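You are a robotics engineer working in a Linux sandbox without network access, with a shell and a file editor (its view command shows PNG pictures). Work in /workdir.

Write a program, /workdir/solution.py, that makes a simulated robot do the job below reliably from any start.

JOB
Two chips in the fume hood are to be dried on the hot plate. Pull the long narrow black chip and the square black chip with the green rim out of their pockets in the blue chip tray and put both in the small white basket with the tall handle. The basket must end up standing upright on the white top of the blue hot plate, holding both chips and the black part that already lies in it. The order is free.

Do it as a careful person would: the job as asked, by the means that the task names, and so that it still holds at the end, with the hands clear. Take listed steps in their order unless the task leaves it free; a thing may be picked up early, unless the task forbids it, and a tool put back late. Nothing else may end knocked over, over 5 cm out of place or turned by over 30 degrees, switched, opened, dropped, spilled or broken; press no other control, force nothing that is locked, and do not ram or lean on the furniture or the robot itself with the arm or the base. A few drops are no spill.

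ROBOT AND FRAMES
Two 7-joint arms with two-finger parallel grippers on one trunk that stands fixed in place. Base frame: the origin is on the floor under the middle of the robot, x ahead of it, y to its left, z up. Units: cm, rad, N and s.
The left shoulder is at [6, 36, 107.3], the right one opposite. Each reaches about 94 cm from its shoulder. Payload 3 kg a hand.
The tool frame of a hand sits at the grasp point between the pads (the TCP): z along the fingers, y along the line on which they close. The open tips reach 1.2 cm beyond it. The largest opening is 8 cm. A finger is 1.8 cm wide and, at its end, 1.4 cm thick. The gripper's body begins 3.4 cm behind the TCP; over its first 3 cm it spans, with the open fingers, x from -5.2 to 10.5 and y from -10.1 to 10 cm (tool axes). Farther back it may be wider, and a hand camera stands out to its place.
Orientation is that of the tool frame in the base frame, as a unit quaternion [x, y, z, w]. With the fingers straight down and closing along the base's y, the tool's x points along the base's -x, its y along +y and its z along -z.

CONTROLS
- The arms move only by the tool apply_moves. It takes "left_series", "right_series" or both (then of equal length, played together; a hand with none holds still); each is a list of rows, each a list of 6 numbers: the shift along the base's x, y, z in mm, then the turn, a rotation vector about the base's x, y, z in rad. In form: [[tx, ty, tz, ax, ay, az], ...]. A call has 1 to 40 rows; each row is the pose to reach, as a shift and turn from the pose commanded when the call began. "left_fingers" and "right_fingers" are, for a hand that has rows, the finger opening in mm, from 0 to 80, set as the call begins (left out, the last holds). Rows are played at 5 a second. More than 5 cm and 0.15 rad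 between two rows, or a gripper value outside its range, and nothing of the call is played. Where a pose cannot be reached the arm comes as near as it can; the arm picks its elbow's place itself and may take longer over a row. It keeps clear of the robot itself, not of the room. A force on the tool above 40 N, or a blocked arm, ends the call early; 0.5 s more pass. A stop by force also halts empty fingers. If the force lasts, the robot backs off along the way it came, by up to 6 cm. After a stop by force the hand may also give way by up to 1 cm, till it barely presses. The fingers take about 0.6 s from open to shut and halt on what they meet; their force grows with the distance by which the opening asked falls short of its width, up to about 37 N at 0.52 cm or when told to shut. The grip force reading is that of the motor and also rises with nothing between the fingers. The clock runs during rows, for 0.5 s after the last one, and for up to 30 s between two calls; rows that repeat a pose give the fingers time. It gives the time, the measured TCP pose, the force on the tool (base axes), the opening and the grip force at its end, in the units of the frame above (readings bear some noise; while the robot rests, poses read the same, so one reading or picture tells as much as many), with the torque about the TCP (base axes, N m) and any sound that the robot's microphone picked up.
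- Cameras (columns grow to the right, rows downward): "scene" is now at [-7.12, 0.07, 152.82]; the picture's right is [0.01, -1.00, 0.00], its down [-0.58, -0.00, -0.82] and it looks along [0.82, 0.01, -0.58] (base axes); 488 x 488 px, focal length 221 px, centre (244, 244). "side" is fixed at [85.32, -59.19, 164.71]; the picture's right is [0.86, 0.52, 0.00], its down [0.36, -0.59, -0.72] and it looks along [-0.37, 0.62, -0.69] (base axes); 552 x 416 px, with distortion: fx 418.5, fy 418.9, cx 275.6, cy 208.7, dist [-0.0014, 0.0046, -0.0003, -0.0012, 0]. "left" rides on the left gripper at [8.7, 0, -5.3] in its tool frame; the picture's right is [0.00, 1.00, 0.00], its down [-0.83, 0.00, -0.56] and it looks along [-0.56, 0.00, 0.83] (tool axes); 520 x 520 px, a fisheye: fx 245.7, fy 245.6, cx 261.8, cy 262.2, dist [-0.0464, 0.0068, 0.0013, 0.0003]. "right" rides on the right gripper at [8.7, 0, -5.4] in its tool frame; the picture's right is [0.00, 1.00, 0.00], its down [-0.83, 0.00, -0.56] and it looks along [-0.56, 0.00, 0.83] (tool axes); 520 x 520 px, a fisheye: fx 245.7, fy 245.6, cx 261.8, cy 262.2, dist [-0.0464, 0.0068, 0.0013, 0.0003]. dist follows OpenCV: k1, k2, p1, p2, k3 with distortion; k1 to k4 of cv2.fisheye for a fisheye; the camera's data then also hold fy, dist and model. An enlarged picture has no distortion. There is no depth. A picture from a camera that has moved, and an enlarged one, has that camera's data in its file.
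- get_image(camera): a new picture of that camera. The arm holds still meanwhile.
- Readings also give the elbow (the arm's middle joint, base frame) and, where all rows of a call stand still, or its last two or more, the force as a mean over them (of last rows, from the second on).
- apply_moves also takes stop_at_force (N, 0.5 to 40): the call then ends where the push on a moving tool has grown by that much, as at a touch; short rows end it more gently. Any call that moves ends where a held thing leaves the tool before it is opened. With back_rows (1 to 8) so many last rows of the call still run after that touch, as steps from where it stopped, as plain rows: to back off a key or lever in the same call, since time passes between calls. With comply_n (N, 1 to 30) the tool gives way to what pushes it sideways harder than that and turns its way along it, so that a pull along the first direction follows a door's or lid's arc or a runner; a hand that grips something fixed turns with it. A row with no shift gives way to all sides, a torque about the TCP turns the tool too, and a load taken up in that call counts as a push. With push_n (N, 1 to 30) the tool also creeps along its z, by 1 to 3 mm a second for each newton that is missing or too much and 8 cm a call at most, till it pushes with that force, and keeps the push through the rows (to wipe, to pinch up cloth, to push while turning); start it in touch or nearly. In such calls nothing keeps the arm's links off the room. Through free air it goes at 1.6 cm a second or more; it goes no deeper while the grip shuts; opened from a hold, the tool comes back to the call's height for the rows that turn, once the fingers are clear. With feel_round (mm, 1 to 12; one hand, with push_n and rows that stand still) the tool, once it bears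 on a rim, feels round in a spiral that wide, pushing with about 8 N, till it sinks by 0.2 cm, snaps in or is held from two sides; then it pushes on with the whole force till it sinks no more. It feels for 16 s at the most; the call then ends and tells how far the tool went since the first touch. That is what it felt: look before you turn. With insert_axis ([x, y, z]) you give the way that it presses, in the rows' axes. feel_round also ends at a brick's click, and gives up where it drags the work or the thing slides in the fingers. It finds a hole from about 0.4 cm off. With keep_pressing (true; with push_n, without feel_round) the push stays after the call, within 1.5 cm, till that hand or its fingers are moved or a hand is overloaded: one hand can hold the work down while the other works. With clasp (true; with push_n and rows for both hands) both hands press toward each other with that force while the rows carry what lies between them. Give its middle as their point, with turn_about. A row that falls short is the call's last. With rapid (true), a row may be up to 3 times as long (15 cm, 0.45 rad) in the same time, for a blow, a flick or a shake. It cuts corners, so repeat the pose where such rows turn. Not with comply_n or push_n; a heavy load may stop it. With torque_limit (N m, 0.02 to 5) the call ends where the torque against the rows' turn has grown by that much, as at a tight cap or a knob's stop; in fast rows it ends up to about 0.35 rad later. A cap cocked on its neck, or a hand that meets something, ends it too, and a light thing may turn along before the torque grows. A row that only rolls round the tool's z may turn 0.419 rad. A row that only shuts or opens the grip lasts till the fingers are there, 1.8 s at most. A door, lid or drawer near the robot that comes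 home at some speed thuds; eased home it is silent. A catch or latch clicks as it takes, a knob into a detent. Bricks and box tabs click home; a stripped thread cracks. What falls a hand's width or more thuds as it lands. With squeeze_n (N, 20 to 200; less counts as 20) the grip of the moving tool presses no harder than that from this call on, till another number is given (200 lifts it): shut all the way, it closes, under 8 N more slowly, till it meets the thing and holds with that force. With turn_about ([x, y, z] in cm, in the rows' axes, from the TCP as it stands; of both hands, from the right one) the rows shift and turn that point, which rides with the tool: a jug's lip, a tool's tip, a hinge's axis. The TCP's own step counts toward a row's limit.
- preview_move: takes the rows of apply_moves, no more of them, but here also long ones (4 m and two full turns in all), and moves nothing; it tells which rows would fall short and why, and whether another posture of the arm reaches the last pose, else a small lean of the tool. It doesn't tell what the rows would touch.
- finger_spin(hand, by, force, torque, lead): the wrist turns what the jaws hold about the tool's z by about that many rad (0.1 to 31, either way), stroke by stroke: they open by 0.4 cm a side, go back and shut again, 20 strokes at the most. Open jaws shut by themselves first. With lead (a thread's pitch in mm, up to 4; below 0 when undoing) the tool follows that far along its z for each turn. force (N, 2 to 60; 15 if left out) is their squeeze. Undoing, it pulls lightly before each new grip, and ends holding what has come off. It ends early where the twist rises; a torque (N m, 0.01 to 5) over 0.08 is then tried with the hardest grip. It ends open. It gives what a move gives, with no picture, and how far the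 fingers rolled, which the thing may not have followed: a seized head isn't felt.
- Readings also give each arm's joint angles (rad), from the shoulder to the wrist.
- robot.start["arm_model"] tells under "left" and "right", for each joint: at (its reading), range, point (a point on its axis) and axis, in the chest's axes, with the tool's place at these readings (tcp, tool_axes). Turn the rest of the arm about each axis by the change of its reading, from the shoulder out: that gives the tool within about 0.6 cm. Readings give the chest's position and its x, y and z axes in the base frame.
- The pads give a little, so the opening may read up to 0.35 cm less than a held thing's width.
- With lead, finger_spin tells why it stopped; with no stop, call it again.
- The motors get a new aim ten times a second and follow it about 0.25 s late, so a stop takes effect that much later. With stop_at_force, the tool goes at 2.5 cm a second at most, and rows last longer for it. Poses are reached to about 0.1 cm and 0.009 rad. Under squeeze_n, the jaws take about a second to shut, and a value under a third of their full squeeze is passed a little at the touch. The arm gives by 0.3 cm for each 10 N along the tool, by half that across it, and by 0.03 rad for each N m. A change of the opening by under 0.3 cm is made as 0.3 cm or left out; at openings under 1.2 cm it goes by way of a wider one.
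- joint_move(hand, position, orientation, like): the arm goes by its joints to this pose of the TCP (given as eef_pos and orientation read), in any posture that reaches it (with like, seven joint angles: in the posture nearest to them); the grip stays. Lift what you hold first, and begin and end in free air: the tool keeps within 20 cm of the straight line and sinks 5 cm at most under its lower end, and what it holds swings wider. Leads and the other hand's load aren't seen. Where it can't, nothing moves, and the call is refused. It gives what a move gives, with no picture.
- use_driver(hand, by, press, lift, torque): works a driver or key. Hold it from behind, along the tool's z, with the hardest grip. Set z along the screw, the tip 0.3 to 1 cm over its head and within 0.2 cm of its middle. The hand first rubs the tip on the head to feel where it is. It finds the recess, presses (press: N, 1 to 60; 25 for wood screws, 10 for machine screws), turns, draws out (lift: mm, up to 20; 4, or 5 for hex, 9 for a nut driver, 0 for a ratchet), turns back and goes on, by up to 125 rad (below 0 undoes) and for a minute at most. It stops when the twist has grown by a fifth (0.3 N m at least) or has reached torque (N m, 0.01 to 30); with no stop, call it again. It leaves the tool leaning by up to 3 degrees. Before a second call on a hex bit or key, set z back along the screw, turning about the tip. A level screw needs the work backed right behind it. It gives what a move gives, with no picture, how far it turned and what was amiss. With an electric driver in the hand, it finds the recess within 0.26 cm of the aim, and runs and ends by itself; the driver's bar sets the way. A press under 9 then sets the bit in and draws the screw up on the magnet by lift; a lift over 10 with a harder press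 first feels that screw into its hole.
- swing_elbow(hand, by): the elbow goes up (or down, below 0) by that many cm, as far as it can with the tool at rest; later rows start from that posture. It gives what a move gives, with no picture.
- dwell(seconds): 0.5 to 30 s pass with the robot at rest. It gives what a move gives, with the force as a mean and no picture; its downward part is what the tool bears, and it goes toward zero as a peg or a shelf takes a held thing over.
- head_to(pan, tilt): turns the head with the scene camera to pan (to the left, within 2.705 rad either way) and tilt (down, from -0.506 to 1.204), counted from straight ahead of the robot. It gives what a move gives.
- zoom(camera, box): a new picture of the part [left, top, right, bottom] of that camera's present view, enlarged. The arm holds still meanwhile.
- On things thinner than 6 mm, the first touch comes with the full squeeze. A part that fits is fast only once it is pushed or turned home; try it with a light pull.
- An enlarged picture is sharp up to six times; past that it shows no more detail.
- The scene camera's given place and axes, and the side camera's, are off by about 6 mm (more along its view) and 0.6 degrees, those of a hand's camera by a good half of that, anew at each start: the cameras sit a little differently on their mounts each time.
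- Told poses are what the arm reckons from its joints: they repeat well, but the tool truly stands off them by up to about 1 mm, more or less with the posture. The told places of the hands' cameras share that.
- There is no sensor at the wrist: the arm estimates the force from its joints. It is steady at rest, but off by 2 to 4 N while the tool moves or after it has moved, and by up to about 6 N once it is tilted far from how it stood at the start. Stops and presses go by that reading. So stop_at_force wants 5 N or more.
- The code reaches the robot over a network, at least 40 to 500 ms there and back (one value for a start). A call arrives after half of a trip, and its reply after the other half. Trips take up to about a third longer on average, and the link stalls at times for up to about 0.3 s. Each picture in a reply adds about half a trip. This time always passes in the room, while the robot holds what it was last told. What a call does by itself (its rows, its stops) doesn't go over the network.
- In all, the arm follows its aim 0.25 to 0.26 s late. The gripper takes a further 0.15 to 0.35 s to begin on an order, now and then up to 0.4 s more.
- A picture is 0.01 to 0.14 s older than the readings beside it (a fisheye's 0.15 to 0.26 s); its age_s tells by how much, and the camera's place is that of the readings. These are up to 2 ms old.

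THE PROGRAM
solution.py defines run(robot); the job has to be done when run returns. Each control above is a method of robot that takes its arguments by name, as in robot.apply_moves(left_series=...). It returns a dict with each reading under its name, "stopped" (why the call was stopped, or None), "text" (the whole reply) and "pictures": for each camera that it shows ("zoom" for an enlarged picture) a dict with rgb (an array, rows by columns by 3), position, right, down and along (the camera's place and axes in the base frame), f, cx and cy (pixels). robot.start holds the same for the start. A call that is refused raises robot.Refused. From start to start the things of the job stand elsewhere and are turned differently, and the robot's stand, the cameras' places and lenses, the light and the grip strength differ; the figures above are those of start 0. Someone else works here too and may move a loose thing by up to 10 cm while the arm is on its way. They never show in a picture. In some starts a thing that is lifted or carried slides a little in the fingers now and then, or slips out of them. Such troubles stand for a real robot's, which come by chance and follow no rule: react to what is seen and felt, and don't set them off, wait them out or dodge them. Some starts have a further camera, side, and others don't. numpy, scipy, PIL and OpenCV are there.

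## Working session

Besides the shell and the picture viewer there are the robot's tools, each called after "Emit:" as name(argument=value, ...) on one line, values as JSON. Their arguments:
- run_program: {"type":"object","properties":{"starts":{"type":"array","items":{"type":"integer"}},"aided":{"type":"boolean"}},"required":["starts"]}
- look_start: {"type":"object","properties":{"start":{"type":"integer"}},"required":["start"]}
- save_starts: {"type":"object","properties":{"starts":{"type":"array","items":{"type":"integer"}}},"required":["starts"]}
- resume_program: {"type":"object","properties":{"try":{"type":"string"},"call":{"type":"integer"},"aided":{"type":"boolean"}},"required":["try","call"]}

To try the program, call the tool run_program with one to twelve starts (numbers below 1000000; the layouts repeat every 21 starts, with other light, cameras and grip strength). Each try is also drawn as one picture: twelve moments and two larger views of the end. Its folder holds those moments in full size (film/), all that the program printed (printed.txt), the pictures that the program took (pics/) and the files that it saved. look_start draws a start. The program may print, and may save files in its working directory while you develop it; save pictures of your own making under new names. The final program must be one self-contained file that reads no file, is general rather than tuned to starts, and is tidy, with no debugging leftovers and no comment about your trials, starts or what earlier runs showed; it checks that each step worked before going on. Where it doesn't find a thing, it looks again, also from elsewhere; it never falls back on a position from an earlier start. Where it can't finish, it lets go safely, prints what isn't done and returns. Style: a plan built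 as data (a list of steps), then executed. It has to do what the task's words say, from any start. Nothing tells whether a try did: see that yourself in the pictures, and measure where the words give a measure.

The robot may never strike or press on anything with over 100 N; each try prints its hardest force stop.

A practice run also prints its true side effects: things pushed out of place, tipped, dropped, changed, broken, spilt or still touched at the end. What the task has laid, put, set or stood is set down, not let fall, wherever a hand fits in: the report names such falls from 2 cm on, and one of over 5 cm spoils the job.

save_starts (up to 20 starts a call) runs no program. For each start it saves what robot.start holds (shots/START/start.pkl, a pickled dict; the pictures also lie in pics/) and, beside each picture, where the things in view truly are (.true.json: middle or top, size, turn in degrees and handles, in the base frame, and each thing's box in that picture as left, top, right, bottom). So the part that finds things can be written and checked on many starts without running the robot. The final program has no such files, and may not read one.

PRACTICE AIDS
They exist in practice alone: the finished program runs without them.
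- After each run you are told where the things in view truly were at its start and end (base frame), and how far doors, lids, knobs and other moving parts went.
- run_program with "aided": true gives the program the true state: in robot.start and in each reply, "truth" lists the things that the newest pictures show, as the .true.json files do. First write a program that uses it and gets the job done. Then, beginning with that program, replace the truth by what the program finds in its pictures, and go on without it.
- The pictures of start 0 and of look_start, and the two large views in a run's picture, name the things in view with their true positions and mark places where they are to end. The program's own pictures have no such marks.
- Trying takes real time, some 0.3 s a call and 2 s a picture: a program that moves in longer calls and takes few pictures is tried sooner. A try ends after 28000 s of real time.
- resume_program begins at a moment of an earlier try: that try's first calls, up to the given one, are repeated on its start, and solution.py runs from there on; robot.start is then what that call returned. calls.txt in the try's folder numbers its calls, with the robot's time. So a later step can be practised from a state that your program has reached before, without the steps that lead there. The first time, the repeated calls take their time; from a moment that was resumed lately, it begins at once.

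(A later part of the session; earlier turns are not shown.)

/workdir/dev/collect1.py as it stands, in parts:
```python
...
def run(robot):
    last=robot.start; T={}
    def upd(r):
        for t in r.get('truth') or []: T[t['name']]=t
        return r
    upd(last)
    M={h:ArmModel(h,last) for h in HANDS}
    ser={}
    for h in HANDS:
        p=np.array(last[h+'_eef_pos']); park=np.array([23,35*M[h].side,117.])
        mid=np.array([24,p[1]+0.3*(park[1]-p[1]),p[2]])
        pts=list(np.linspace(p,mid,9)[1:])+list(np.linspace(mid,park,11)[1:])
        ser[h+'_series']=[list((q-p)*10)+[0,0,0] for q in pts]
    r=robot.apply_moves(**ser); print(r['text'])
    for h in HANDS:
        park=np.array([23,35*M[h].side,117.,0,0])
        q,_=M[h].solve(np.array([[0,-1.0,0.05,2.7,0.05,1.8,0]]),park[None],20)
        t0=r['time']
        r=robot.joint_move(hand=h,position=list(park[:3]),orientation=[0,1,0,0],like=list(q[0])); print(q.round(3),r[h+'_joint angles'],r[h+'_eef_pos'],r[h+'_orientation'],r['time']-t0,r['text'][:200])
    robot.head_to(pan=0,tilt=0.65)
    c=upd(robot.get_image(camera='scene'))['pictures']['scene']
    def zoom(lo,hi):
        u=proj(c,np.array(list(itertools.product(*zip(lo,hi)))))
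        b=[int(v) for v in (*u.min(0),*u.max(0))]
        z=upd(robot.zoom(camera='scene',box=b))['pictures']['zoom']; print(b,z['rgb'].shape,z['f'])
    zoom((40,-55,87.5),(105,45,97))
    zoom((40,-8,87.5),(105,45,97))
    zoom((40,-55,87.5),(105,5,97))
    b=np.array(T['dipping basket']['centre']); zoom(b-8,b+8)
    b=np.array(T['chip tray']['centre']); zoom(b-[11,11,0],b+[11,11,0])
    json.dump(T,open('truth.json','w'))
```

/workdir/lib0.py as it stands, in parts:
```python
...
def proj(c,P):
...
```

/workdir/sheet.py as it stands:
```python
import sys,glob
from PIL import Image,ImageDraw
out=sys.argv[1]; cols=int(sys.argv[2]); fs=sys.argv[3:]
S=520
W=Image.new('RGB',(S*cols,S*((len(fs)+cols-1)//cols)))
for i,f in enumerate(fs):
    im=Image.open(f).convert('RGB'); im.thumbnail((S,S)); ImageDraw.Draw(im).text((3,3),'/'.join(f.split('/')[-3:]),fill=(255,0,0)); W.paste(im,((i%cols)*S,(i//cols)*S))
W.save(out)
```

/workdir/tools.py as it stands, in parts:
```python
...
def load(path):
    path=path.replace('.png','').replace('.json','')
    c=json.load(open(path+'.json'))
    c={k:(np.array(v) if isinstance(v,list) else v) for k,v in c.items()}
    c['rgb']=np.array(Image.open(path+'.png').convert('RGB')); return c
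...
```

Emit:
run_program(starts=[2,10,16], aided=true)

```text
start 2: the program ran to its end; ended at 10 s after 10 calls; force stops 0; side effects: none; picture: runs/008_start2/film.png
truly, at the start (base frame, cm): long chip middle [53.0, -20.4, 88.5], turned -77.0 degrees; dipping basket middle [69.8, -14.4, 95.2], turned -98.0 degrees; ball grid chip middle [47.5, -21.0, 88.1], turned -90.0 degrees; blue hot plate top top [60.0, 12.0, 97.0], turned -90.0 degrees
truly, at the end (base frame, cm): long chip middle [53.0, -20.4, 88.5], turned -77.0 degrees; dipping basket middle [69.8, -14.4, 95.2], turned -98.0 degrees; ball grid chip middle [47.5, -21.0, 88.1], turned -90.0 degrees; blue hot plate top top [60.0, 12.0, 97.0], turned -90.0 degrees; blue hot plate plug middle [34.8, 52.4, 103.0], turned -90.0 degrees; first fume hood nitrogen valve middle [34.8, 65.6, 118.0], turned to 0.0 degrees (shut 0.0, open 90.0); blue hot plate cord middle [44.0, 38.3, 89.6]; blue hot plate power switch middle [47.2, 19.4, 92.5], turned to -13.0 degrees (shut -13.0, open 13.0); chip tray middle [50.0, -16.0, 87.8], turned -90.0 degrees
truly, parts that move: first fume hood nitrogen valve turns from 0 (shut) to 90 (open) degrees: 0 at the start, 0 to 0 on the way, 0 at the end; blue hot plate power switch turns from -13 (shut) to 13 (open) degrees: -13 at the start, -13 to -13 on the way, -13 at the end
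time: 4.2
left_eef_pos: [23.03, 34.99, 116.94]
left_orientation: [0.001, 1.0, -0.002, 0.001]
left_wrist_force: [0.6, -1.2, -0.3]
left_wrist_torque: [0.22, -0.04, 0.18]
left_gripper_width: 7.99
left_grasp_force: 0.0
left_joint angles: [0.571, -1.368, -0.237, 2.71, -0.237, 1.785, 0.469]
left_elbow: [-17.59, 53.5, 121.52]
right_eef_pos: [23.03, -35.0, 116.96]
right_orientation: [0.001, 1.0, 0.001, -0.002]
right_wrist_force: [0.0, 0.1, -0.5]
right_wrist_torque: [0.15, 0.15, 0.05]
right_gripper_width: 7.99
right_grasp_force: 0.0
right_joint angles: [0.401, -1.332, -0.164, 2.714, -0.159, 1.756, 0.333]
right_elbow: [-20.0, -48.5, 122.7]
left joints allow a turn about the tool's z of: [4.887, -3.142]
right joints allow a turn about the tool's z of: [3.142, -4.887]
chest position: [0.02, -0.0, 107.31]
chest axes: [[1.0, 0.0, -0.0001], [0.0, 1.0, 0.0001], [0.0001, -0.0001, 1.0]]
head pan, tilt: [-0.035, 0.618]
[[-0.011 -1.31   0.034  2.72   0.033  1.731  0.004]] [-0.007, -1.309, 0.031, 2.719, 0.03, 1.73, 0.005] [23.05, 35.04, 117.01] [0.0, 1.0, 0.001, 0.001] 1.7999999999999998 time: 6.0
left_eef_pos: [23.05, 35.04, 117.01]
left_orientation: [0.0, 1.0, 0.001, 0.001]
left_wrist_force: [0.3, 0.7, -1.3]
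left_wrist_torque: [0.08, 0.0, 0.15]
left_gripper_width: 7.99
left_grasp_fo
[[-0.011 -1.31   0.033  2.72   0.033  1.731  0.003]] [-0.007, -1.306, 0.031, 2.719, 0.031, 1.731, 0.007] [23.01, -34.98, 116.98] [0.001, 1.0, 0.0, -0.002] 1.5 time: 7.5
left_eef_pos: [23.04, 35.06, 117.02]
left_orientation: [0.0, 1.0, 0.001, 0.001]
left_wrist_force: [0.8, -0.5, -1.0]
left_wrist_torque: [0.26, 0.05, 0.16]
left_gripper_width: 7.99
left_grasp_
[121, 206, 393, 301] (488, 488, 3) 346.4
[121, 206, 265, 301] (488, 488, 3) 654.3
[230, 206, 393, 301] (488, 488, 3) 578.1
[255, 219, 294, 264] (488, 488, 3) 2093.9
[254, 264, 312, 303] (488, 488, 3) 1624.5

start 10: the program crashed; ended at 9 s after 9 calls; force stops 0; side effects: none; picture: runs/008_start10/film.png
truly, at the start (base frame, cm): long chip middle [72.2, -20.4, 88.3], turned -75.0 degrees; dipping basket middle [74.6, -42.6, 95.2], turned 125.0 degrees; ball grid chip middle [67.5, -31.0, 88.1], turned -90.0 degrees; blue hot plate top top [80.0, 2.0, 97.0], turned -90.0 degrees; blue hot plate heat dial middle [66.7, -4.4, 92.2], turned to 0.0 degrees (shut 0.0, open 240.0); blue hot plate power switch middle [67.2, 9.4, 92.5], turned to -13.0 degrees (shut -13.0, open 13.0)
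truly, at the end (base frame, cm): long chip middle [72.2, -20.4, 88.3], turned -75.0 degrees; dipping basket middle [74.6, -42.6, 95.2], turned 125.0 degrees; ball grid chip middle [67.5, -31.0, 88.1], turned -90.0 degrees; blue hot plate top top [80.0, 2.0, 97.0], turned -90.0 degrees; blue hot plate plug middle [54.8, 42.4, 103.0], turned -90.0 degrees; first fume hood nitrogen valve middle [54.8, 55.6, 118.0], turned to 0.0 degrees (shut 0.0, open 90.0); first fume hood water valve middle [54.8, 55.6, 127.0], turned to 0.0 degrees (shut 0.0, open 90.0)
truly, parts that move: blue hot plate heat dial turns from 0 (shut) to 240 (open) degrees: 0 at the start, 0 to 0 on the way, 0 at the end; blue hot plate power switch turns from -13 (shut) to 13 (open) degrees: -13 at the start, -13 to -13 on the way, -13 at the end; first fume hood nitrogen valve turns from 0 (shut) to 90 (open) degrees: 0 at the start, 0 to 0 on the way, 0 at the end; first fume hood water valve turns from 0 (shut) to 90 (open) degrees: 0 at the start, 0 to 0 on the way, 0 at the end
time: 4.2
left_eef_pos: [23.0, 35.06, 116.95]
left_orientation: [0.0, 1.0, -0.001, 0.0]
left_wrist_force: [0.7, -1.1, 0.9]
left_wrist_torque: [0.15, 0.07, -0.02]
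left_gripper_width: 8.0
left_grasp_force: 0.1
left_joint angles: [0.497, -1.353, -0.208, 2.712, -0.206, 1.773, 0.41]
left_elbow: [-18.8, 51.4, 122.01]
right_eef_pos: [23.03, -35.02, 116.93]
right_orientation: [0.001, 1.0, 0.0, -0.001]
right_wrist_force: [0.7, -0.3, 1.9]
right_wrist_torque: [-0.12, -0.22, 0.15]
right_gripper_width: 8.0
right_grasp_force: 0.0
right_joint angles: [-0.093, -1.312, 0.072, 2.719, 0.072, 1.735, -0.061]
right_elbow: [-22.29, -32.8, 123.3]
left joints allow a turn about the tool's z of: [4.887, -3.142]
right joints allow a turn about the tool's z of: [3.142, -4.887]
chest position: [-0.0, -0.0, 107.3]
chest axes: [[1.0, 0.0, -0.0001], [0.0, 1.0, 0.0], [0.0001, 0.0, 1.0]]
head pan, tilt: [-0.113, 0.712]
[[-0.011 -1.309  0.034  2.72   0.033  1.731  0.003]] [-0.009, -1.309, 0.033, 2.721, 0.03, 1.731, 0.005] [22.99, 35.03, 116.96] [-0.001, 1.0, 0.001, 0.0] 1.7999999999999998 time: 6.0
left_eef_pos: [22.99, 35.03, 116.96]
left_orientation: [-0.001, 1.0, 0.001, 0.0]
left_wrist_force: [-0.8, -0.2, 1.8]
left_wrist_torque: [0.13, -0.03, 0.08]
left_gripper_width: 8.0
left_grasp
[[-0.011 -1.309  0.034  2.719  0.033  1.731  0.003]] [-0.012, -1.309, 0.033, 2.719, 0.033, 1.731, 0.003] [23.03, -35.04, 117.01] [0.001, 1.0, 0.0, 0.0] 1.0 time: 7.0
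left_eef_pos: [22.99, 35.01, 116.98]
left_orientation: [-0.001, 1.0, 0.001, 0.0]
left_wrist_force: [-0.5, 1.1, 1.5]
left_wrist_torque: [0.07, 0.03, 0.05]
left_gripper_width: 8.0
left_grasp_f
[118, 205, 398, 304] (488, 488, 3) 346.7
[118, 205, 266, 303] (488, 488, 3) 655.8
[230, 205, 398, 304] (488, 488, 3) 577.8
[306, 214, 357, 258] (488, 488, 3) 1903.2
Traceback (most recent call last):
  File "solution.py", line 206, in run
    b=np.array(T['chip tray']['centre']); zoom(b-[11,11,0],b+[11,11,0])
               ~^^^^^^^^^^^^^
KeyError: 'chip tray'

start 16: the program crashed; ended at 10 s after 9 calls; force stops 0; side effects: none; picture: runs/008_start16/film.png
truly, at the start (base frame, cm): long chip middle [64.0, -2.0, 88.5], turned -42.0 degrees; dipping basket middle [86.3, -25.6, 95.2], turned 93.0 degrees; ball grid chip middle [62.5, -6.0, 88.1], turned -90.0 degrees; blue hot plate top top [75.0, 27.0, 97.0], turned -90.0 degrees; blue hot plate heat dial middle [61.7, 20.6, 92.2], turned to 0.0 degrees (shut 0.0, open 240.0); blue hot plate power switch middle [62.2, 34.4, 92.5], turned to -13.0 degrees (shut -13.0, open 13.0)
truly, at the end (base frame, cm): long chip middle [64.0, -2.0, 88.5], turned -42.0 degrees; dipping basket middle [86.3, -25.6, 95.2], turned 93.0 degrees; ball grid chip middle [62.5, -6.0, 88.1], turned -90.0 degrees; blue hot plate top top [75.0, 27.0, 97.0], turned -90.0 degrees; blue hot plate plug middle [49.8, 67.4, 103.0], turned -90.0 degrees
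truly, parts that move: blue hot plate heat dial turns from 0 (shut) to 240 (open) degrees: 0 at the start, 0 to 0 on the way, 0 at the end; blue hot plate power switch turns from -13 (shut) to 13 (open) degrees: -13 at the start, -13 to -13 on the way, -13 at the end
time: 4.3
left_eef_pos: [22.92, 34.99, 117.04]
left_orientation: [0.0, 1.0, -0.001, 0.0]
left_wrist_force: [0.5, -1.4, 1.4]
left_wrist_torque: [0.37, 0.2, 0.2]
left_gripper_width: 8.0
left_grasp_force: 0.1
left_joint angles: [0.297, -1.323, -0.113, 2.717, -0.11, 1.745, 0.25]
left_elbow: [-21.09, 45.31, 122.99]
right_eef_pos: [23.03, -34.99, 116.95]
right_orientation: [0.0, 1.0, 0.0, 0.0]
right_wrist_force: [-0.7, -0.6, 0.4]
right_wrist_torque: [0.05, -0.06, 0.0]
right_gripper_width: 8.0
right_grasp_force: 0.0
right_joint angles: [0.12, -1.307, -0.03, 2.721, -0.028, 1.73, 0.108]
right_elbow: [-22.1, -39.6, 123.51]
left joints allow a turn about the tool's z of: [4.887, -3.142]
right joints allow a turn about the tool's z of: [3.142, -4.887]
chest position: [0.01, -0.01, 107.28]
chest axes: [[1.0, 0.0, -0.0001], [0.0, 1.0, 0.0], [0.0001, 0.0, 1.0]]
head pan, tilt: [0.084, 0.738]
[[-0.011 -1.309  0.033  2.719  0.033  1.731  0.003]] [-0.005, -1.311, 0.031, 2.719, 0.03, 1.733, 0.007] [22.92, 35.0, 117.03] [0.0, 1.0, 0.0, 0.0] 1.5 time: 5.8
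left_eef_pos: [22.92, 35.0, 117.03]
left_orientation: [0.0, 1.0, 0.0, 0.0]
left_wrist_force: [-1.1, -0.9, -0.2]
left_wrist_torque: [0.11, -0.12, 0.08]
left_gripper_width: 8.0
left_grasp_forc
[[-0.011 -1.309  0.034  2.719  0.033  1.731  0.004]] [-0.003, -1.309, 0.031, 2.719, 0.03, 1.73, 0.009] [23.03, -34.97, 116.98] [0.0, 1.0, 0.0, 0.0] 1.1000000000000005 time: 6.9
left_eef_pos: [22.92, 35.0, 117.03]
left_orientation: [0.0, 1.0, 0.0, 0.0]
left_wrist_force: [-1.3, -0.8, -0.5]
left_wrist_torque: [0.14, -0.03, 0.08]
left_gripper_width: 8.0
left_grasp_forc
[105, 202, 412, 310] (488, 488, 3) 347.0
[105, 202, 268, 310] (488, 488, 3) 653.5
[228, 202, 412, 309] (488, 488, 3) 579.0
[275, 200, 318, 244] (488, 488, 3) 2421.1
Traceback (most recent call last):
  File "solution.py", line 206, in run
    b=np.array(T['chip tray']['centre']); zoom(b-[11,11,0],b+[11,11,0])
               ~^^^^^^^^^^^^^
KeyError: 'chip tray'
```

```bash
cd /workdir && python3 - <<'EOF'
s=open('dev/collect1.py').read()
s=s.replace("b=np.array(T['chip tray']['centre']);","b=np.array(T['ball grid chip']['centre'])+[2.5,5,0];")
s=s.replace("; print(r['text'])","").replace("; print(q.round(3),r[h+'_joint angles'],r[h+'_eef_pos'],r[h+'_orientation'],r['time']-t0,r['text'][:200])","").replace("; print(b,z['rgb'].shape,z['f'])","")
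open('dev/collect1.py','w').write(s)
EOF
cat src/a_head.py src/b_arm.py dev/collect1.py > solution.py; ls runs/008_start2 runs/008_start2/pics; python3 sheet.py pics/s1.png 3 runs/008_start2/pics/0*[1-9]_*.png runs/008_start2/pics/010*.png runs/008_start16/pics/00[6-8]*.png
```

```text
runs/008_start2:
calls.txt
film
film.png
pics
printed.txt
solution.py
truth.json

runs/008_start2/pics:
000_left.json
000_left.png
000_right.json
000_right.png
000_scene.json
000_scene.png
000_side.json
000_side.png
006_scene.json
006_scene.png
007_zoom.json
007_zoom.png
008_zoom.json
008_zoom.png
009_zoom.json
009_zoom.png
010_zoom.json
010_zoom.png
011_zoom.json
011_zoom.png
```

View /workdir/pics/s1.png

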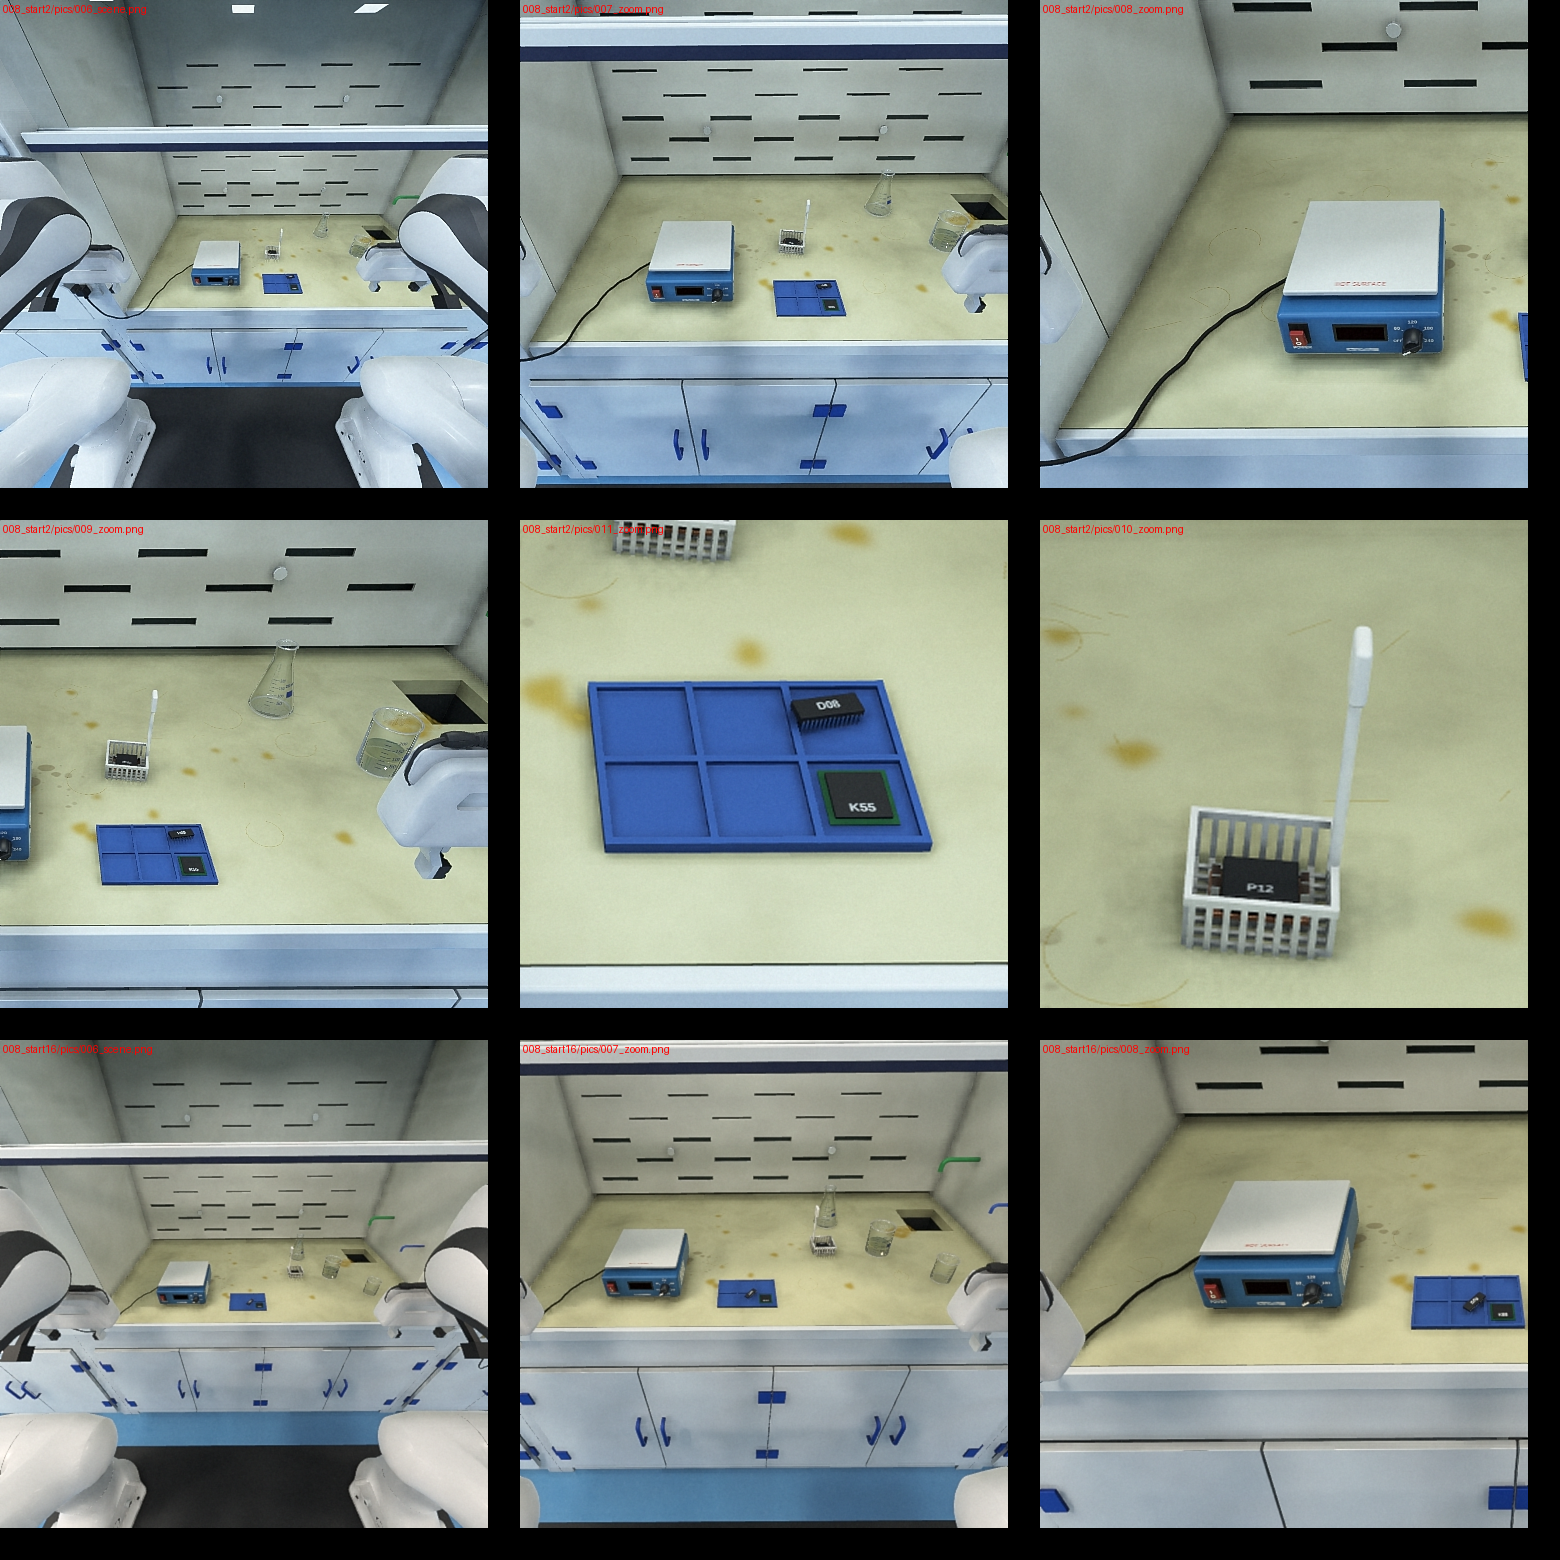

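```bash
cd /workdir && sed -i 's/\[23,35\*M\[h\].side,117\./[22,42*M[h].side,114./g' dev/collect1.py && sed -i 's/    zoom((40,-55,87.5),(105,45,97))/    zoom((40,-62,87.5),(105,55,87.5))/; s/    zoom((40,-8,87.5),(105,45,97))/    zoom((45,-8,87.5),(105,42,87.5))/; s/    zoom((40,-55,87.5),(105,5,97))/    zoom((45,-55,87.5),(105,5,87.5))/' dev/collect1.py && grep -n "park=\|zoom((" dev/collect1.py && cat src/a_head.py src/b_arm.py dev/collect1.py > solution.py
```

```text
15:        p=np.array(last[h+'_eef_pos']); park=np.array([22,42*M[h].side,114.])
21:        park=np.array([22,42*M[h].side,114.,0,0])
31:    zoom((40,-62,87.5),(105,55,87.5))
32:    zoom((45,-8,87.5),(105,42,87.5))
33:    zoom((45,-55,87.5),(105,5,87.5))
```

Emit:
run_program(starts=[21,22,23,24,25,26,27,28,29,30,31], aided=true)

```text
start 21: the program ran to its end; ended at 11 s after 10 calls; force stops 0; side effects: none; picture: runs/009_start21/film.png
truly, at the start (base frame, cm): long chip middle [62.7, -7.2, 88.5], turned -35.0 degrees; dipping basket middle [65.6, -30.6, 95.2], turned -19.0 degrees; ball grid chip middle [57.5, -11.0, 88.1], turned -90.0 degrees; blue hot plate top top [70.0, 22.0, 97.0], turned -90.0 degrees; blue hot plate heat dial middle [56.7, 15.6, 92.2], turned to 0.0 degrees (shut 0.0, open 240.0)
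truly, at the end (base frame, cm): long chip middle [62.7, -7.2, 88.5], turned -35.0 degrees; dipping basket middle [65.6, -30.6, 95.2], turned -19.0 degrees; ball grid chip middle [57.5, -11.0, 88.1], turned -90.0 degrees; blue hot plate top top [70.0, 22.0, 97.0], turned -90.0 degrees; blue hot plate plug middle [44.8, 62.4, 103.0], turned -90.0 degrees; blue hot plate cord middle [54.0, 48.3, 89.6]; blue hot plate power switch middle [57.2, 29.4, 92.5], turned to -13.0 degrees (shut -13.0, open 13.0)
truly, parts that move: blue hot plate heat dial turns from 0 (shut) to 240 (open) degrees: 0 at the start, 0 to 0 on the way, 0 at the end; blue hot plate power switch turns from -13 (shut) to 13 (open) degrees: -13 at the start, -13 to -13 on the way, -13 at the end

start 22: the program ran to its end; ended at 9 s after 10 calls; force stops 0; side effects: none; picture: runs/009_start22/film.png
truly, at the start (base frame, cm): long chip middle [51.5, -3.6, 88.6], turned -11.0 degrees; dipping basket middle [59.2, -21.6, 95.2], turned -151.0 degrees; ball grid chip middle [52.5, -11.0, 88.1], turned -90.0 degrees; blue hot plate top top [65.0, 22.0, 97.0], turned -90.0 degrees; blue hot plate heat dial middle [51.7, 15.6, 92.2], turned to 0.0 degrees (shut 0.0, open 240.0); blue hot plate power switch middle [52.2, 29.4, 92.5], turned to -13.0 degrees (shut -13.0, open 13.0)
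truly, at the end (base frame, cm): long chip middle [51.5, -3.6, 88.6], turned -11.0 degrees; dipping basket middle [59.2, -21.6, 95.2], turned -151.0 degrees; ball grid chip middle [52.5, -11.0, 88.1], turned -90.0 degrees; blue hot plate top top [65.0, 22.0, 97.0], turned -90.0 degrees; blue hot plate plug middle [39.8, 62.4, 103.0], turned -90.0 degrees; blue hot plate cord middle [49.0, 48.3, 89.6]; blue hot plate power switch middle [52.2, 29.4, 92.5], turned to -13.0 degrees (shut -13.0, open 13.0)
truly, parts that move: blue hot plate heat dial turns from 0 (shut) to 240 (open) degrees: 0 at the start, 0 to 0 on the way, 0 at the end; blue hot plate power switch turns from -13 (shut) to 13 (open) degrees: -13 at the start, -13 to -13 on the way, -13 at the end; first fume hood nitrogen valve turns from 0 (shut) to 90 (open) degrees: 0 at the start, 0 to 0 on the way, 0 at the end

start 23: the program ran to its end; ended at 11 s after 10 calls; force stops 0; side effects: none; picture: runs/009_start23/film.png
truly, at the start (base frame, cm): long chip middle [53.0, -20.4, 88.5], turned -77.0 degrees; dipping basket middle [69.8, -14.4, 95.2], turned -98.0 degrees; ball grid chip middle [47.5, -21.0, 88.1], turned -90.0 degrees; blue hot plate top top [60.0, 12.0, 97.0], turned -90.0 degrees; blue hot plate heat dial middle [46.7, 5.6, 92.2], turned to 0.0 degrees (shut 0.0, open 240.0); blue hot plate power switch middle [47.2, 19.4, 92.5], turned to -13.0 degrees (shut -13.0, open 13.0); blue hot plate middle [59.0, 12.0, 92.2], turned -90.0 degrees; chip tray middle [50.0, -16.0, 87.8], turned -90.0 degrees
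truly, at the end (base frame, cm): long chip middle [53.0, -20.4, 88.5], turned -77.0 degrees; dipping basket middle [69.8, -14.4, 95.2], turned -98.0 degrees; ball grid chip middle [47.5, -21.0, 88.1], turned -90.0 degrees; blue hot plate top top [60.0, 12.0, 97.0], turned -90.0 degrees; blue hot plate plug middle [34.8, 52.4, 103.0], turned -90.0 degrees; blue hot plate cord middle [44.0, 38.3, 89.6]; blue hot plate power switch middle [47.2, 19.4, 92.5], turned to -13.0 degrees (shut -13.0, open 13.0)
truly, parts that move: blue hot plate heat dial turns from 0 (shut) to 240 (open) degrees: 0 at the start, 0 to 0 on the way, 0 at the end; blue hot plate power switch turns from -13 (shut) to 13 (open) degrees: -13 at the start, -13 to -13 on the way, -13 at the end

start 24: the program ran to its end; ended at 10 s after 10 calls; force stops 0; side effects: none; picture: runs/009_start24/film.png
truly, at the start (base frame, cm): long chip middle [58.2, -21.2, 88.3], turned -67.0 degrees; dipping basket middle [77.5, -32.6, 95.2], turned -124.0 degrees; ball grid chip middle [57.5, -26.0, 88.1], turned -90.0 degrees; blue hot plate top top [70.0, 7.0, 97.0], turned -90.0 degrees; blue hot plate heat dial middle [56.7, 0.6, 92.2], turned to 0.0 degrees (shut 0.0, open 240.0); blue hot plate power switch middle [57.2, 14.4, 92.5], turned to -13.0 degrees (shut -13.0, open 13.0); blue hot plate middle [69.0, 7.0, 92.2], turned -90.0 degrees
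truly, at the end (base frame, cm): long chip middle [58.2, -21.2, 88.3], turned -67.0 degrees; dipping basket middle [77.5, -32.6, 95.2], turned -124.0 degrees; ball grid chip middle [57.5, -26.0, 88.1], turned -90.0 degrees; blue hot plate top top [70.0, 7.0, 97.0], turned -90.0 degrees; blue hot plate plug middle [44.8, 47.4, 103.0], turned -90.0 degrees; first fume hood nitrogen valve middle [44.8, 60.6, 118.0], turned to 0.0 degrees (shut 0.0, open 90.0); blue hot plate cord middle [54.0, 33.3, 89.6]
truly, parts that move: blue hot plate heat dial turns from 0 (shut) to 240 (open) degrees: 0 at the start, 0 to 0 on the way, 0 at the end; blue hot plate power switch turns from -13 (shut) to 13 (open) degrees: -13 at the start, -13 to -13 on the way, -13 at the end; first fume hood nitrogen valve turns from 0 (shut) to 90 (open) degrees: 0 at the start, 0 to 0 on the way, 0 at the end

start 25: the program ran to its end; ended at 10 s after 10 calls; force stops 0; side effects: none; picture: runs/009_start25/film.png
truly, at the start (base frame, cm): long chip middle [59.7, -2.1, 88.6], turned -92.0 degrees; dipping basket middle [79.5, -3.5, 95.2], turned -108.0 degrees; ball grid chip middle [57.5, -11.0, 88.1], turned -90.0 degrees; blue hot plate top top [70.0, 22.0, 97.0], turned -90.0 degrees; blue hot plate heat dial middle [56.7, 15.6, 92.2], turned to 0.0 degrees (shut 0.0, open 240.0); blue hot plate power switch middle [57.2, 29.4, 92.5], turned to -13.0 degrees (shut -13.0, open 13.0)
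truly, at the end (base frame, cm): long chip middle [59.7, -2.1, 88.6], turned -92.0 degrees; dipping basket middle [79.5, -3.5, 95.2], turned -108.0 degrees; ball grid chip middle [57.5, -11.0, 88.1], turned -90.0 degrees; blue hot plate top top [70.0, 22.0, 97.0], turned -90.0 degrees; blue hot plate plug middle [44.8, 62.4, 103.0], turned -90.0 degrees; blue hot plate cord middle [54.0, 48.3, 89.6]; blue hot plate power switch middle [57.2, 29.4, 92.5], turned to -13.0 degrees (shut -13.0, open 13.0)
truly, parts that move: blue hot plate heat dial turns from 0 (shut) to 240 (open) degrees: 0 at the start, 0 to 0 on the way, 0 at the end; blue hot plate power switch turns from -13 (shut) to 13 (open) degrees: -13 at the start, -13 to -13 on the way, -13 at the end

start 26: the program ran to its end; ended at 10 s after 10 calls; force stops 0; side effects: none; picture: runs/009_start26/film.png
truly, at the start (base frame, cm): long chip middle [53.0, -7.4, 88.5], turned -90.0 degrees; dipping basket middle [73.2, -37.0, 95.2], turned -145.0 degrees; ball grid chip middle [47.5, -16.0, 88.1], turned -90.0 degrees; blue hot plate top top [60.0, 17.0, 97.0], turned -90.0 degrees; second fume hood sash middle [42.6, -18.5, 177.8], slid to 55.0 (shut 0.0, open 55.0)
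truly, at the end (base frame, cm): long chip middle [53.0, -7.4, 88.5], turned -90.0 degrees; dipping basket middle [73.2, -37.0, 95.2], turned -145.0 degrees; ball grid chip middle [47.5, -16.0, 88.1], turned -90.0 degrees; blue hot plate top top [60.0, 17.0, 97.0], turned -90.0 degrees; blue hot plate plug middle [34.8, 57.4, 103.0], turned -90.0 degrees; first fume hood nitrogen valve middle [34.8, 70.6, 118.0], turned to 0.0 degrees (shut 0.0, open 90.0); blue hot plate cord middle [44.0, 43.3, 89.6]; blue hot plate power switch middle [47.2, 24.4, 92.5], turned to -13.0 degrees (shut -13.0, open 13.0)
truly, parts that move: second fume hood sash slides from 0 (shut) to 550 (open) mm: 550 at the start, 550 to 550 on the way, 550 at the end; first fume hood nitrogen valve turns from 0 (shut) to 90 (open) degrees: 0 at the start, 0 to 0 on the way, 0 at the end; blue hot plate power switch turns from -13 (shut) to 13 (open) degrees: -13 at the start, -13 to -13 on the way, -13 at the end

start 27: the program ran to its end; ended at 13 s after 10 calls; force stops 0; side effects: none; picture: runs/009_start27/film.png
truly, at the start (base frame, cm): long chip middle [51.4, -1.3, 88.5], turned -166.0 degrees; dipping basket middle [54.2, -22.3, 95.2], turned 8.0 degrees; ball grid chip middle [47.5, -11.0, 88.1], turned -90.0 degrees; blue hot plate top top [60.0, 22.0, 97.0], turned -90.0 degrees; blue hot plate heat dial middle [46.7, 15.6, 92.2], turned to 0.0 degrees (shut 0.0, open 240.0); blue hot plate power switch middle [47.2, 29.4, 92.5], turned to -13.0 degrees (shut -13.0, open 13.0); chip tray middle [50.0, -6.0, 87.8], turned -90.0 degrees; blue hot plate middle [59.0, 22.0, 92.2], turned -90.0 degrees
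truly, at the end (base frame, cm): long chip middle [51.4, -1.3, 88.5], turned -166.0 degrees; dipping basket middle [54.2, -22.3, 95.2], turned 8.0 degrees; ball grid chip middle [47.5, -11.0, 88.1], turned -90.0 degrees; blue hot plate top top [60.0, 22.0, 97.0], turned -90.0 degrees; blue hot plate plug middle [34.8, 62.4, 103.0], turned -90.0 degrees; blue hot plate cord middle [44.0, 48.3, 89.6]; blue hot plate power switch middle [47.2, 29.4, 92.5], turned to -13.0 degrees (shut -13.0, open 13.0); blue hot plate heat dial middle [46.7, 15.6, 92.2], turned to 0.0 degrees (shut 0.0, open 240.0)
truly, parts that move: blue hot plate heat dial turns from 0 (shut) to 240 (open) degrees: 0 at the start, 0 to 0 on the way, 0 at the end; blue hot plate power switch turns from -13 (shut) to 13 (open) degrees: -13 at the start, -13 to -13 on the way, -13 at the end

start 28: the program ran to its end; ended at 12 s after 10 calls; force stops 0; side effects: none; picture: runs/009_start28/film.png
truly, at the start (base frame, cm): long chip middle [49.9, -2.4, 88.6], turned 39.0 degrees; dipping basket middle [82.4, -6.0, 95.2], turned 30.0 degrees; ball grid chip middle [47.5, -11.0, 88.1], turned -90.0 degrees; blue hot plate top top [60.0, 22.0, 97.0], turned -90.0 degrees; blue hot plate heat dial middle [46.7, 15.6, 92.2], turned to 0.0 degrees (shut 0.0, open 240.0)
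truly, at the end (base frame, cm): long chip middle [49.9, -2.4, 88.6], turned 39.0 degrees; dipping basket middle [82.4, -6.0, 95.2], turned 30.0 degrees; ball grid chip middle [47.5, -11.0, 88.1], turned -90.0 degrees; blue hot plate top top [60.0, 22.0, 97.0], turned -90.0 degrees; blue hot plate plug middle [34.8, 62.4, 103.0], turned -90.0 degrees; blue hot plate cord middle [44.0, 48.3, 89.6]; blue hot plate power switch middle [47.2, 29.4, 92.5], turned to -13.0 degrees (shut -13.0, open 13.0); blue hot plate heat dial middle [46.7, 15.6, 92.2], turned to 0.0 degrees (shut 0.0, open 240.0)
truly, parts that move: blue hot plate heat dial turns from 0 (shut) to 240 (open) degrees: 0 at the start, 0 to 0 on the way, 0 at the end; blue hot plate power switch turns from -13 (shut) to 13 (open) degrees: -13 at the start, -13 to -13 on the way, -13 at the end; first fume hood nitrogen valve turns from 0 (shut) to 90 (open) degrees: 0 at the start, 0 to 0 on the way, 0 at the end; first fume hood water valve turns from 0 (shut) to 90 (open) degrees: 0 at the start, 0 to 0 on the way, 0 at the end

start 29: the program ran to its end; ended at 11 s after 10 calls; force stops 0; side effects: none; picture: runs/009_start29/film.png
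truly, at the start (base frame, cm): long chip middle [46.5, -11.5, 88.5], turned 31.0 degrees; dipping basket middle [74.3, -10.3, 95.2], turned -58.0 degrees; ball grid chip middle [47.5, -16.0, 88.1], turned -90.0 degrees; blue hot plate top top [60.0, 17.0, 97.0], turned -90.0 degrees; blue hot plate heat dial middle [46.7, 10.6, 92.2], turned to 0.0 degrees (shut 0.0, open 240.0); blue hot plate power switch middle [47.2, 24.4, 92.5], turned to -13.0 degrees (shut -13.0, open 13.0)
truly, at the end (base frame, cm): long chip middle [46.5, -11.5, 88.5], turned 31.0 degrees; dipping basket middle [74.3, -10.3, 95.2], turned -58.0 degrees; ball grid chip middle [47.5, -16.0, 88.1], turned -90.0 degrees; blue hot plate top top [60.0, 17.0, 97.0], turned -90.0 degrees; blue hot plate plug middle [34.8, 57.4, 103.0], turned -90.0 degrees; blue hot plate cord middle [44.0, 43.3, 89.6]; blue hot plate power switch middle [47.2, 24.4, 92.5], turned to -13.0 degrees (shut -13.0, open 13.0)
truly, parts that move: blue hot plate heat dial turns from 0 (shut) to 240 (open) degrees: 0 at the start, 0 to 0 on the way, 0 at the end; blue hot plate power switch turns from -13 (shut) to 13 (open) degrees: -13 at the start, -13 to -13 on the way, -13 at the end

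start 30: the program ran to its end; ended at 12 s after 10 calls; force stops 0; side effects: none; picture: runs/009_start30/film.png
truly, at the start (base frame, cm): long chip middle [57.3, -7.2, 88.3], turned -160.0 degrees; dipping basket middle [70.3, -26.8, 95.2], turned -178.0 degrees; ball grid chip middle [52.5, -6.0, 88.1], turned -90.0 degrees; blue hot plate top top [65.0, 27.0, 97.0], turned -90.0 degrees
truly, at the end (base frame, cm): long chip middle [57.3, -7.2, 88.3], turned -160.0 degrees; dipping basket middle [70.3, -26.8, 95.2], turned -178.0 degrees; ball grid chip middle [52.5, -6.0, 88.1], turned -90.0 degrees; blue hot plate top top [65.0, 27.0, 97.0], turned -90.0 degrees; blue hot plate plug middle [39.8, 67.4, 103.0], turned -90.0 degrees; blue hot plate power switch middle [52.2, 34.4, 92.5], turned to -13.0 degrees (shut -13.0, open 13.0); blue hot plate cord middle [49.0, 53.3, 89.6]; blue hot plate heat dial middle [51.7, 20.6, 92.2], turned to 0.0 degrees (shut 0.0, open 240.0)
truly, parts that move: blue hot plate power switch turns from -13 (shut) to 13 (open) degrees: -13 at the start, -13 to -13 on the way, -13 at the end; blue hot plate heat dial turns from 0 (shut) to 240 (open) degrees: 0 at the start, 0 to 0 on the way, 0 at the end

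start 31: the program ran to its end; ended at 11 s after 10 calls; force stops 0; side effects: none; picture: runs/009_start31/film.png
truly, at the start (base frame, cm): long chip middle [72.2, -20.4, 88.3], turned -75.0 degrees; dipping basket middle [74.6, -42.6, 95.2], turned 125.0 degrees; ball grid chip middle [67.5, -31.0, 88.1], turned -90.0 degrees; blue hot plate top top [80.0, 2.0, 97.0], turned -90.0 degrees
truly, at the end (base frame, cm): long chip middle [72.2, -20.4, 88.3], turned -75.0 degrees; dipping basket middle [74.6, -42.6, 95.2], turned 125.0 degrees; ball grid chip middle [67.5, -31.0, 88.1], turned -90.0 degrees; blue hot plate top top [80.0, 2.0, 97.0], turned -90.0 degrees; blue hot plate plug middle [54.8, 42.4, 103.0], turned -90.0 degrees; first fume hood nitrogen valve middle [54.8, 55.6, 118.0], turned to 0.0 degrees (shut 0.0, open 90.0); first fume hood water valve middle [54.8, 55.6, 127.0], turned to 0.0 degrees (shut 0.0, open 90.0)
truly, parts that move: first fume hood nitrogen valve turns from 0 (shut) to 90 (open) degrees: 0 at the start, 0 to 0 on the way, 0 at the end; first fume hood water valve turns from 0 (shut) to 90 (open) degrees: 0 at the start, 0 to 0 on the way, 0 at the end
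```

```bash
cd /workdir && cat > dev/t1.py <<'EOF'
import sys; sys.path.insert(0,'/workdir')
from tools import *
from lib0 import proj
import glob
out=[]
for d in sorted(glob.glob('runs/009_*'))[:8]:
    z=sorted(glob.glob(d+'/pics/*_zoom.png')); c=load(z[0])
    xs=np.arange(125,25,-0.4); ys=np.arange(75,-95,-0.4)
    X,Y=np.meshgrid(xs,ys,indexing='ij'); u=proj(c,np.stack([X,Y,0*X+87.5],-1)).astype('f4')
    f=cv2.remap(c['rgb'],u[...,0],u[...,1],cv2.INTER_LINEAR).astype('f4')
    m=(X>58)&(X<100)&(Y>-40)&(Y<30); b=np.median(f[m],0); print(d,b,c['f'])
    l=np.log((f+8)/(b+8)); bl=l[...,2]-l[...,:2].mean(-1)
    g=lambda a:np.repeat(np.clip(a,0,255)[...,None],3,2)
    out.append(np.hstack([f,g(128+bl*400)]))
im=np.vstack([np.hstack(out[i:i+2]) for i in range(0,8,2)]); Image.fromarray(im.astype('u1')).save('pics/s1.png')
EOF
python3 dev/t1.py
```

```text
runs/009_start21 [181. 183. 147.] 320.8
runs/009_start22 [169. 169. 135.] 320.9
runs/009_start23 [180. 176. 127.] 321.2
runs/009_start24 [176. 181. 147.] 321.3
runs/009_start25 [189. 189. 148.] 321.2
runs/009_start26 [201. 199. 153.] 321.5
runs/009_start27 [160. 158. 122.] 320.8
runs/009_start28 [183. 185. 140.] 321.2
```

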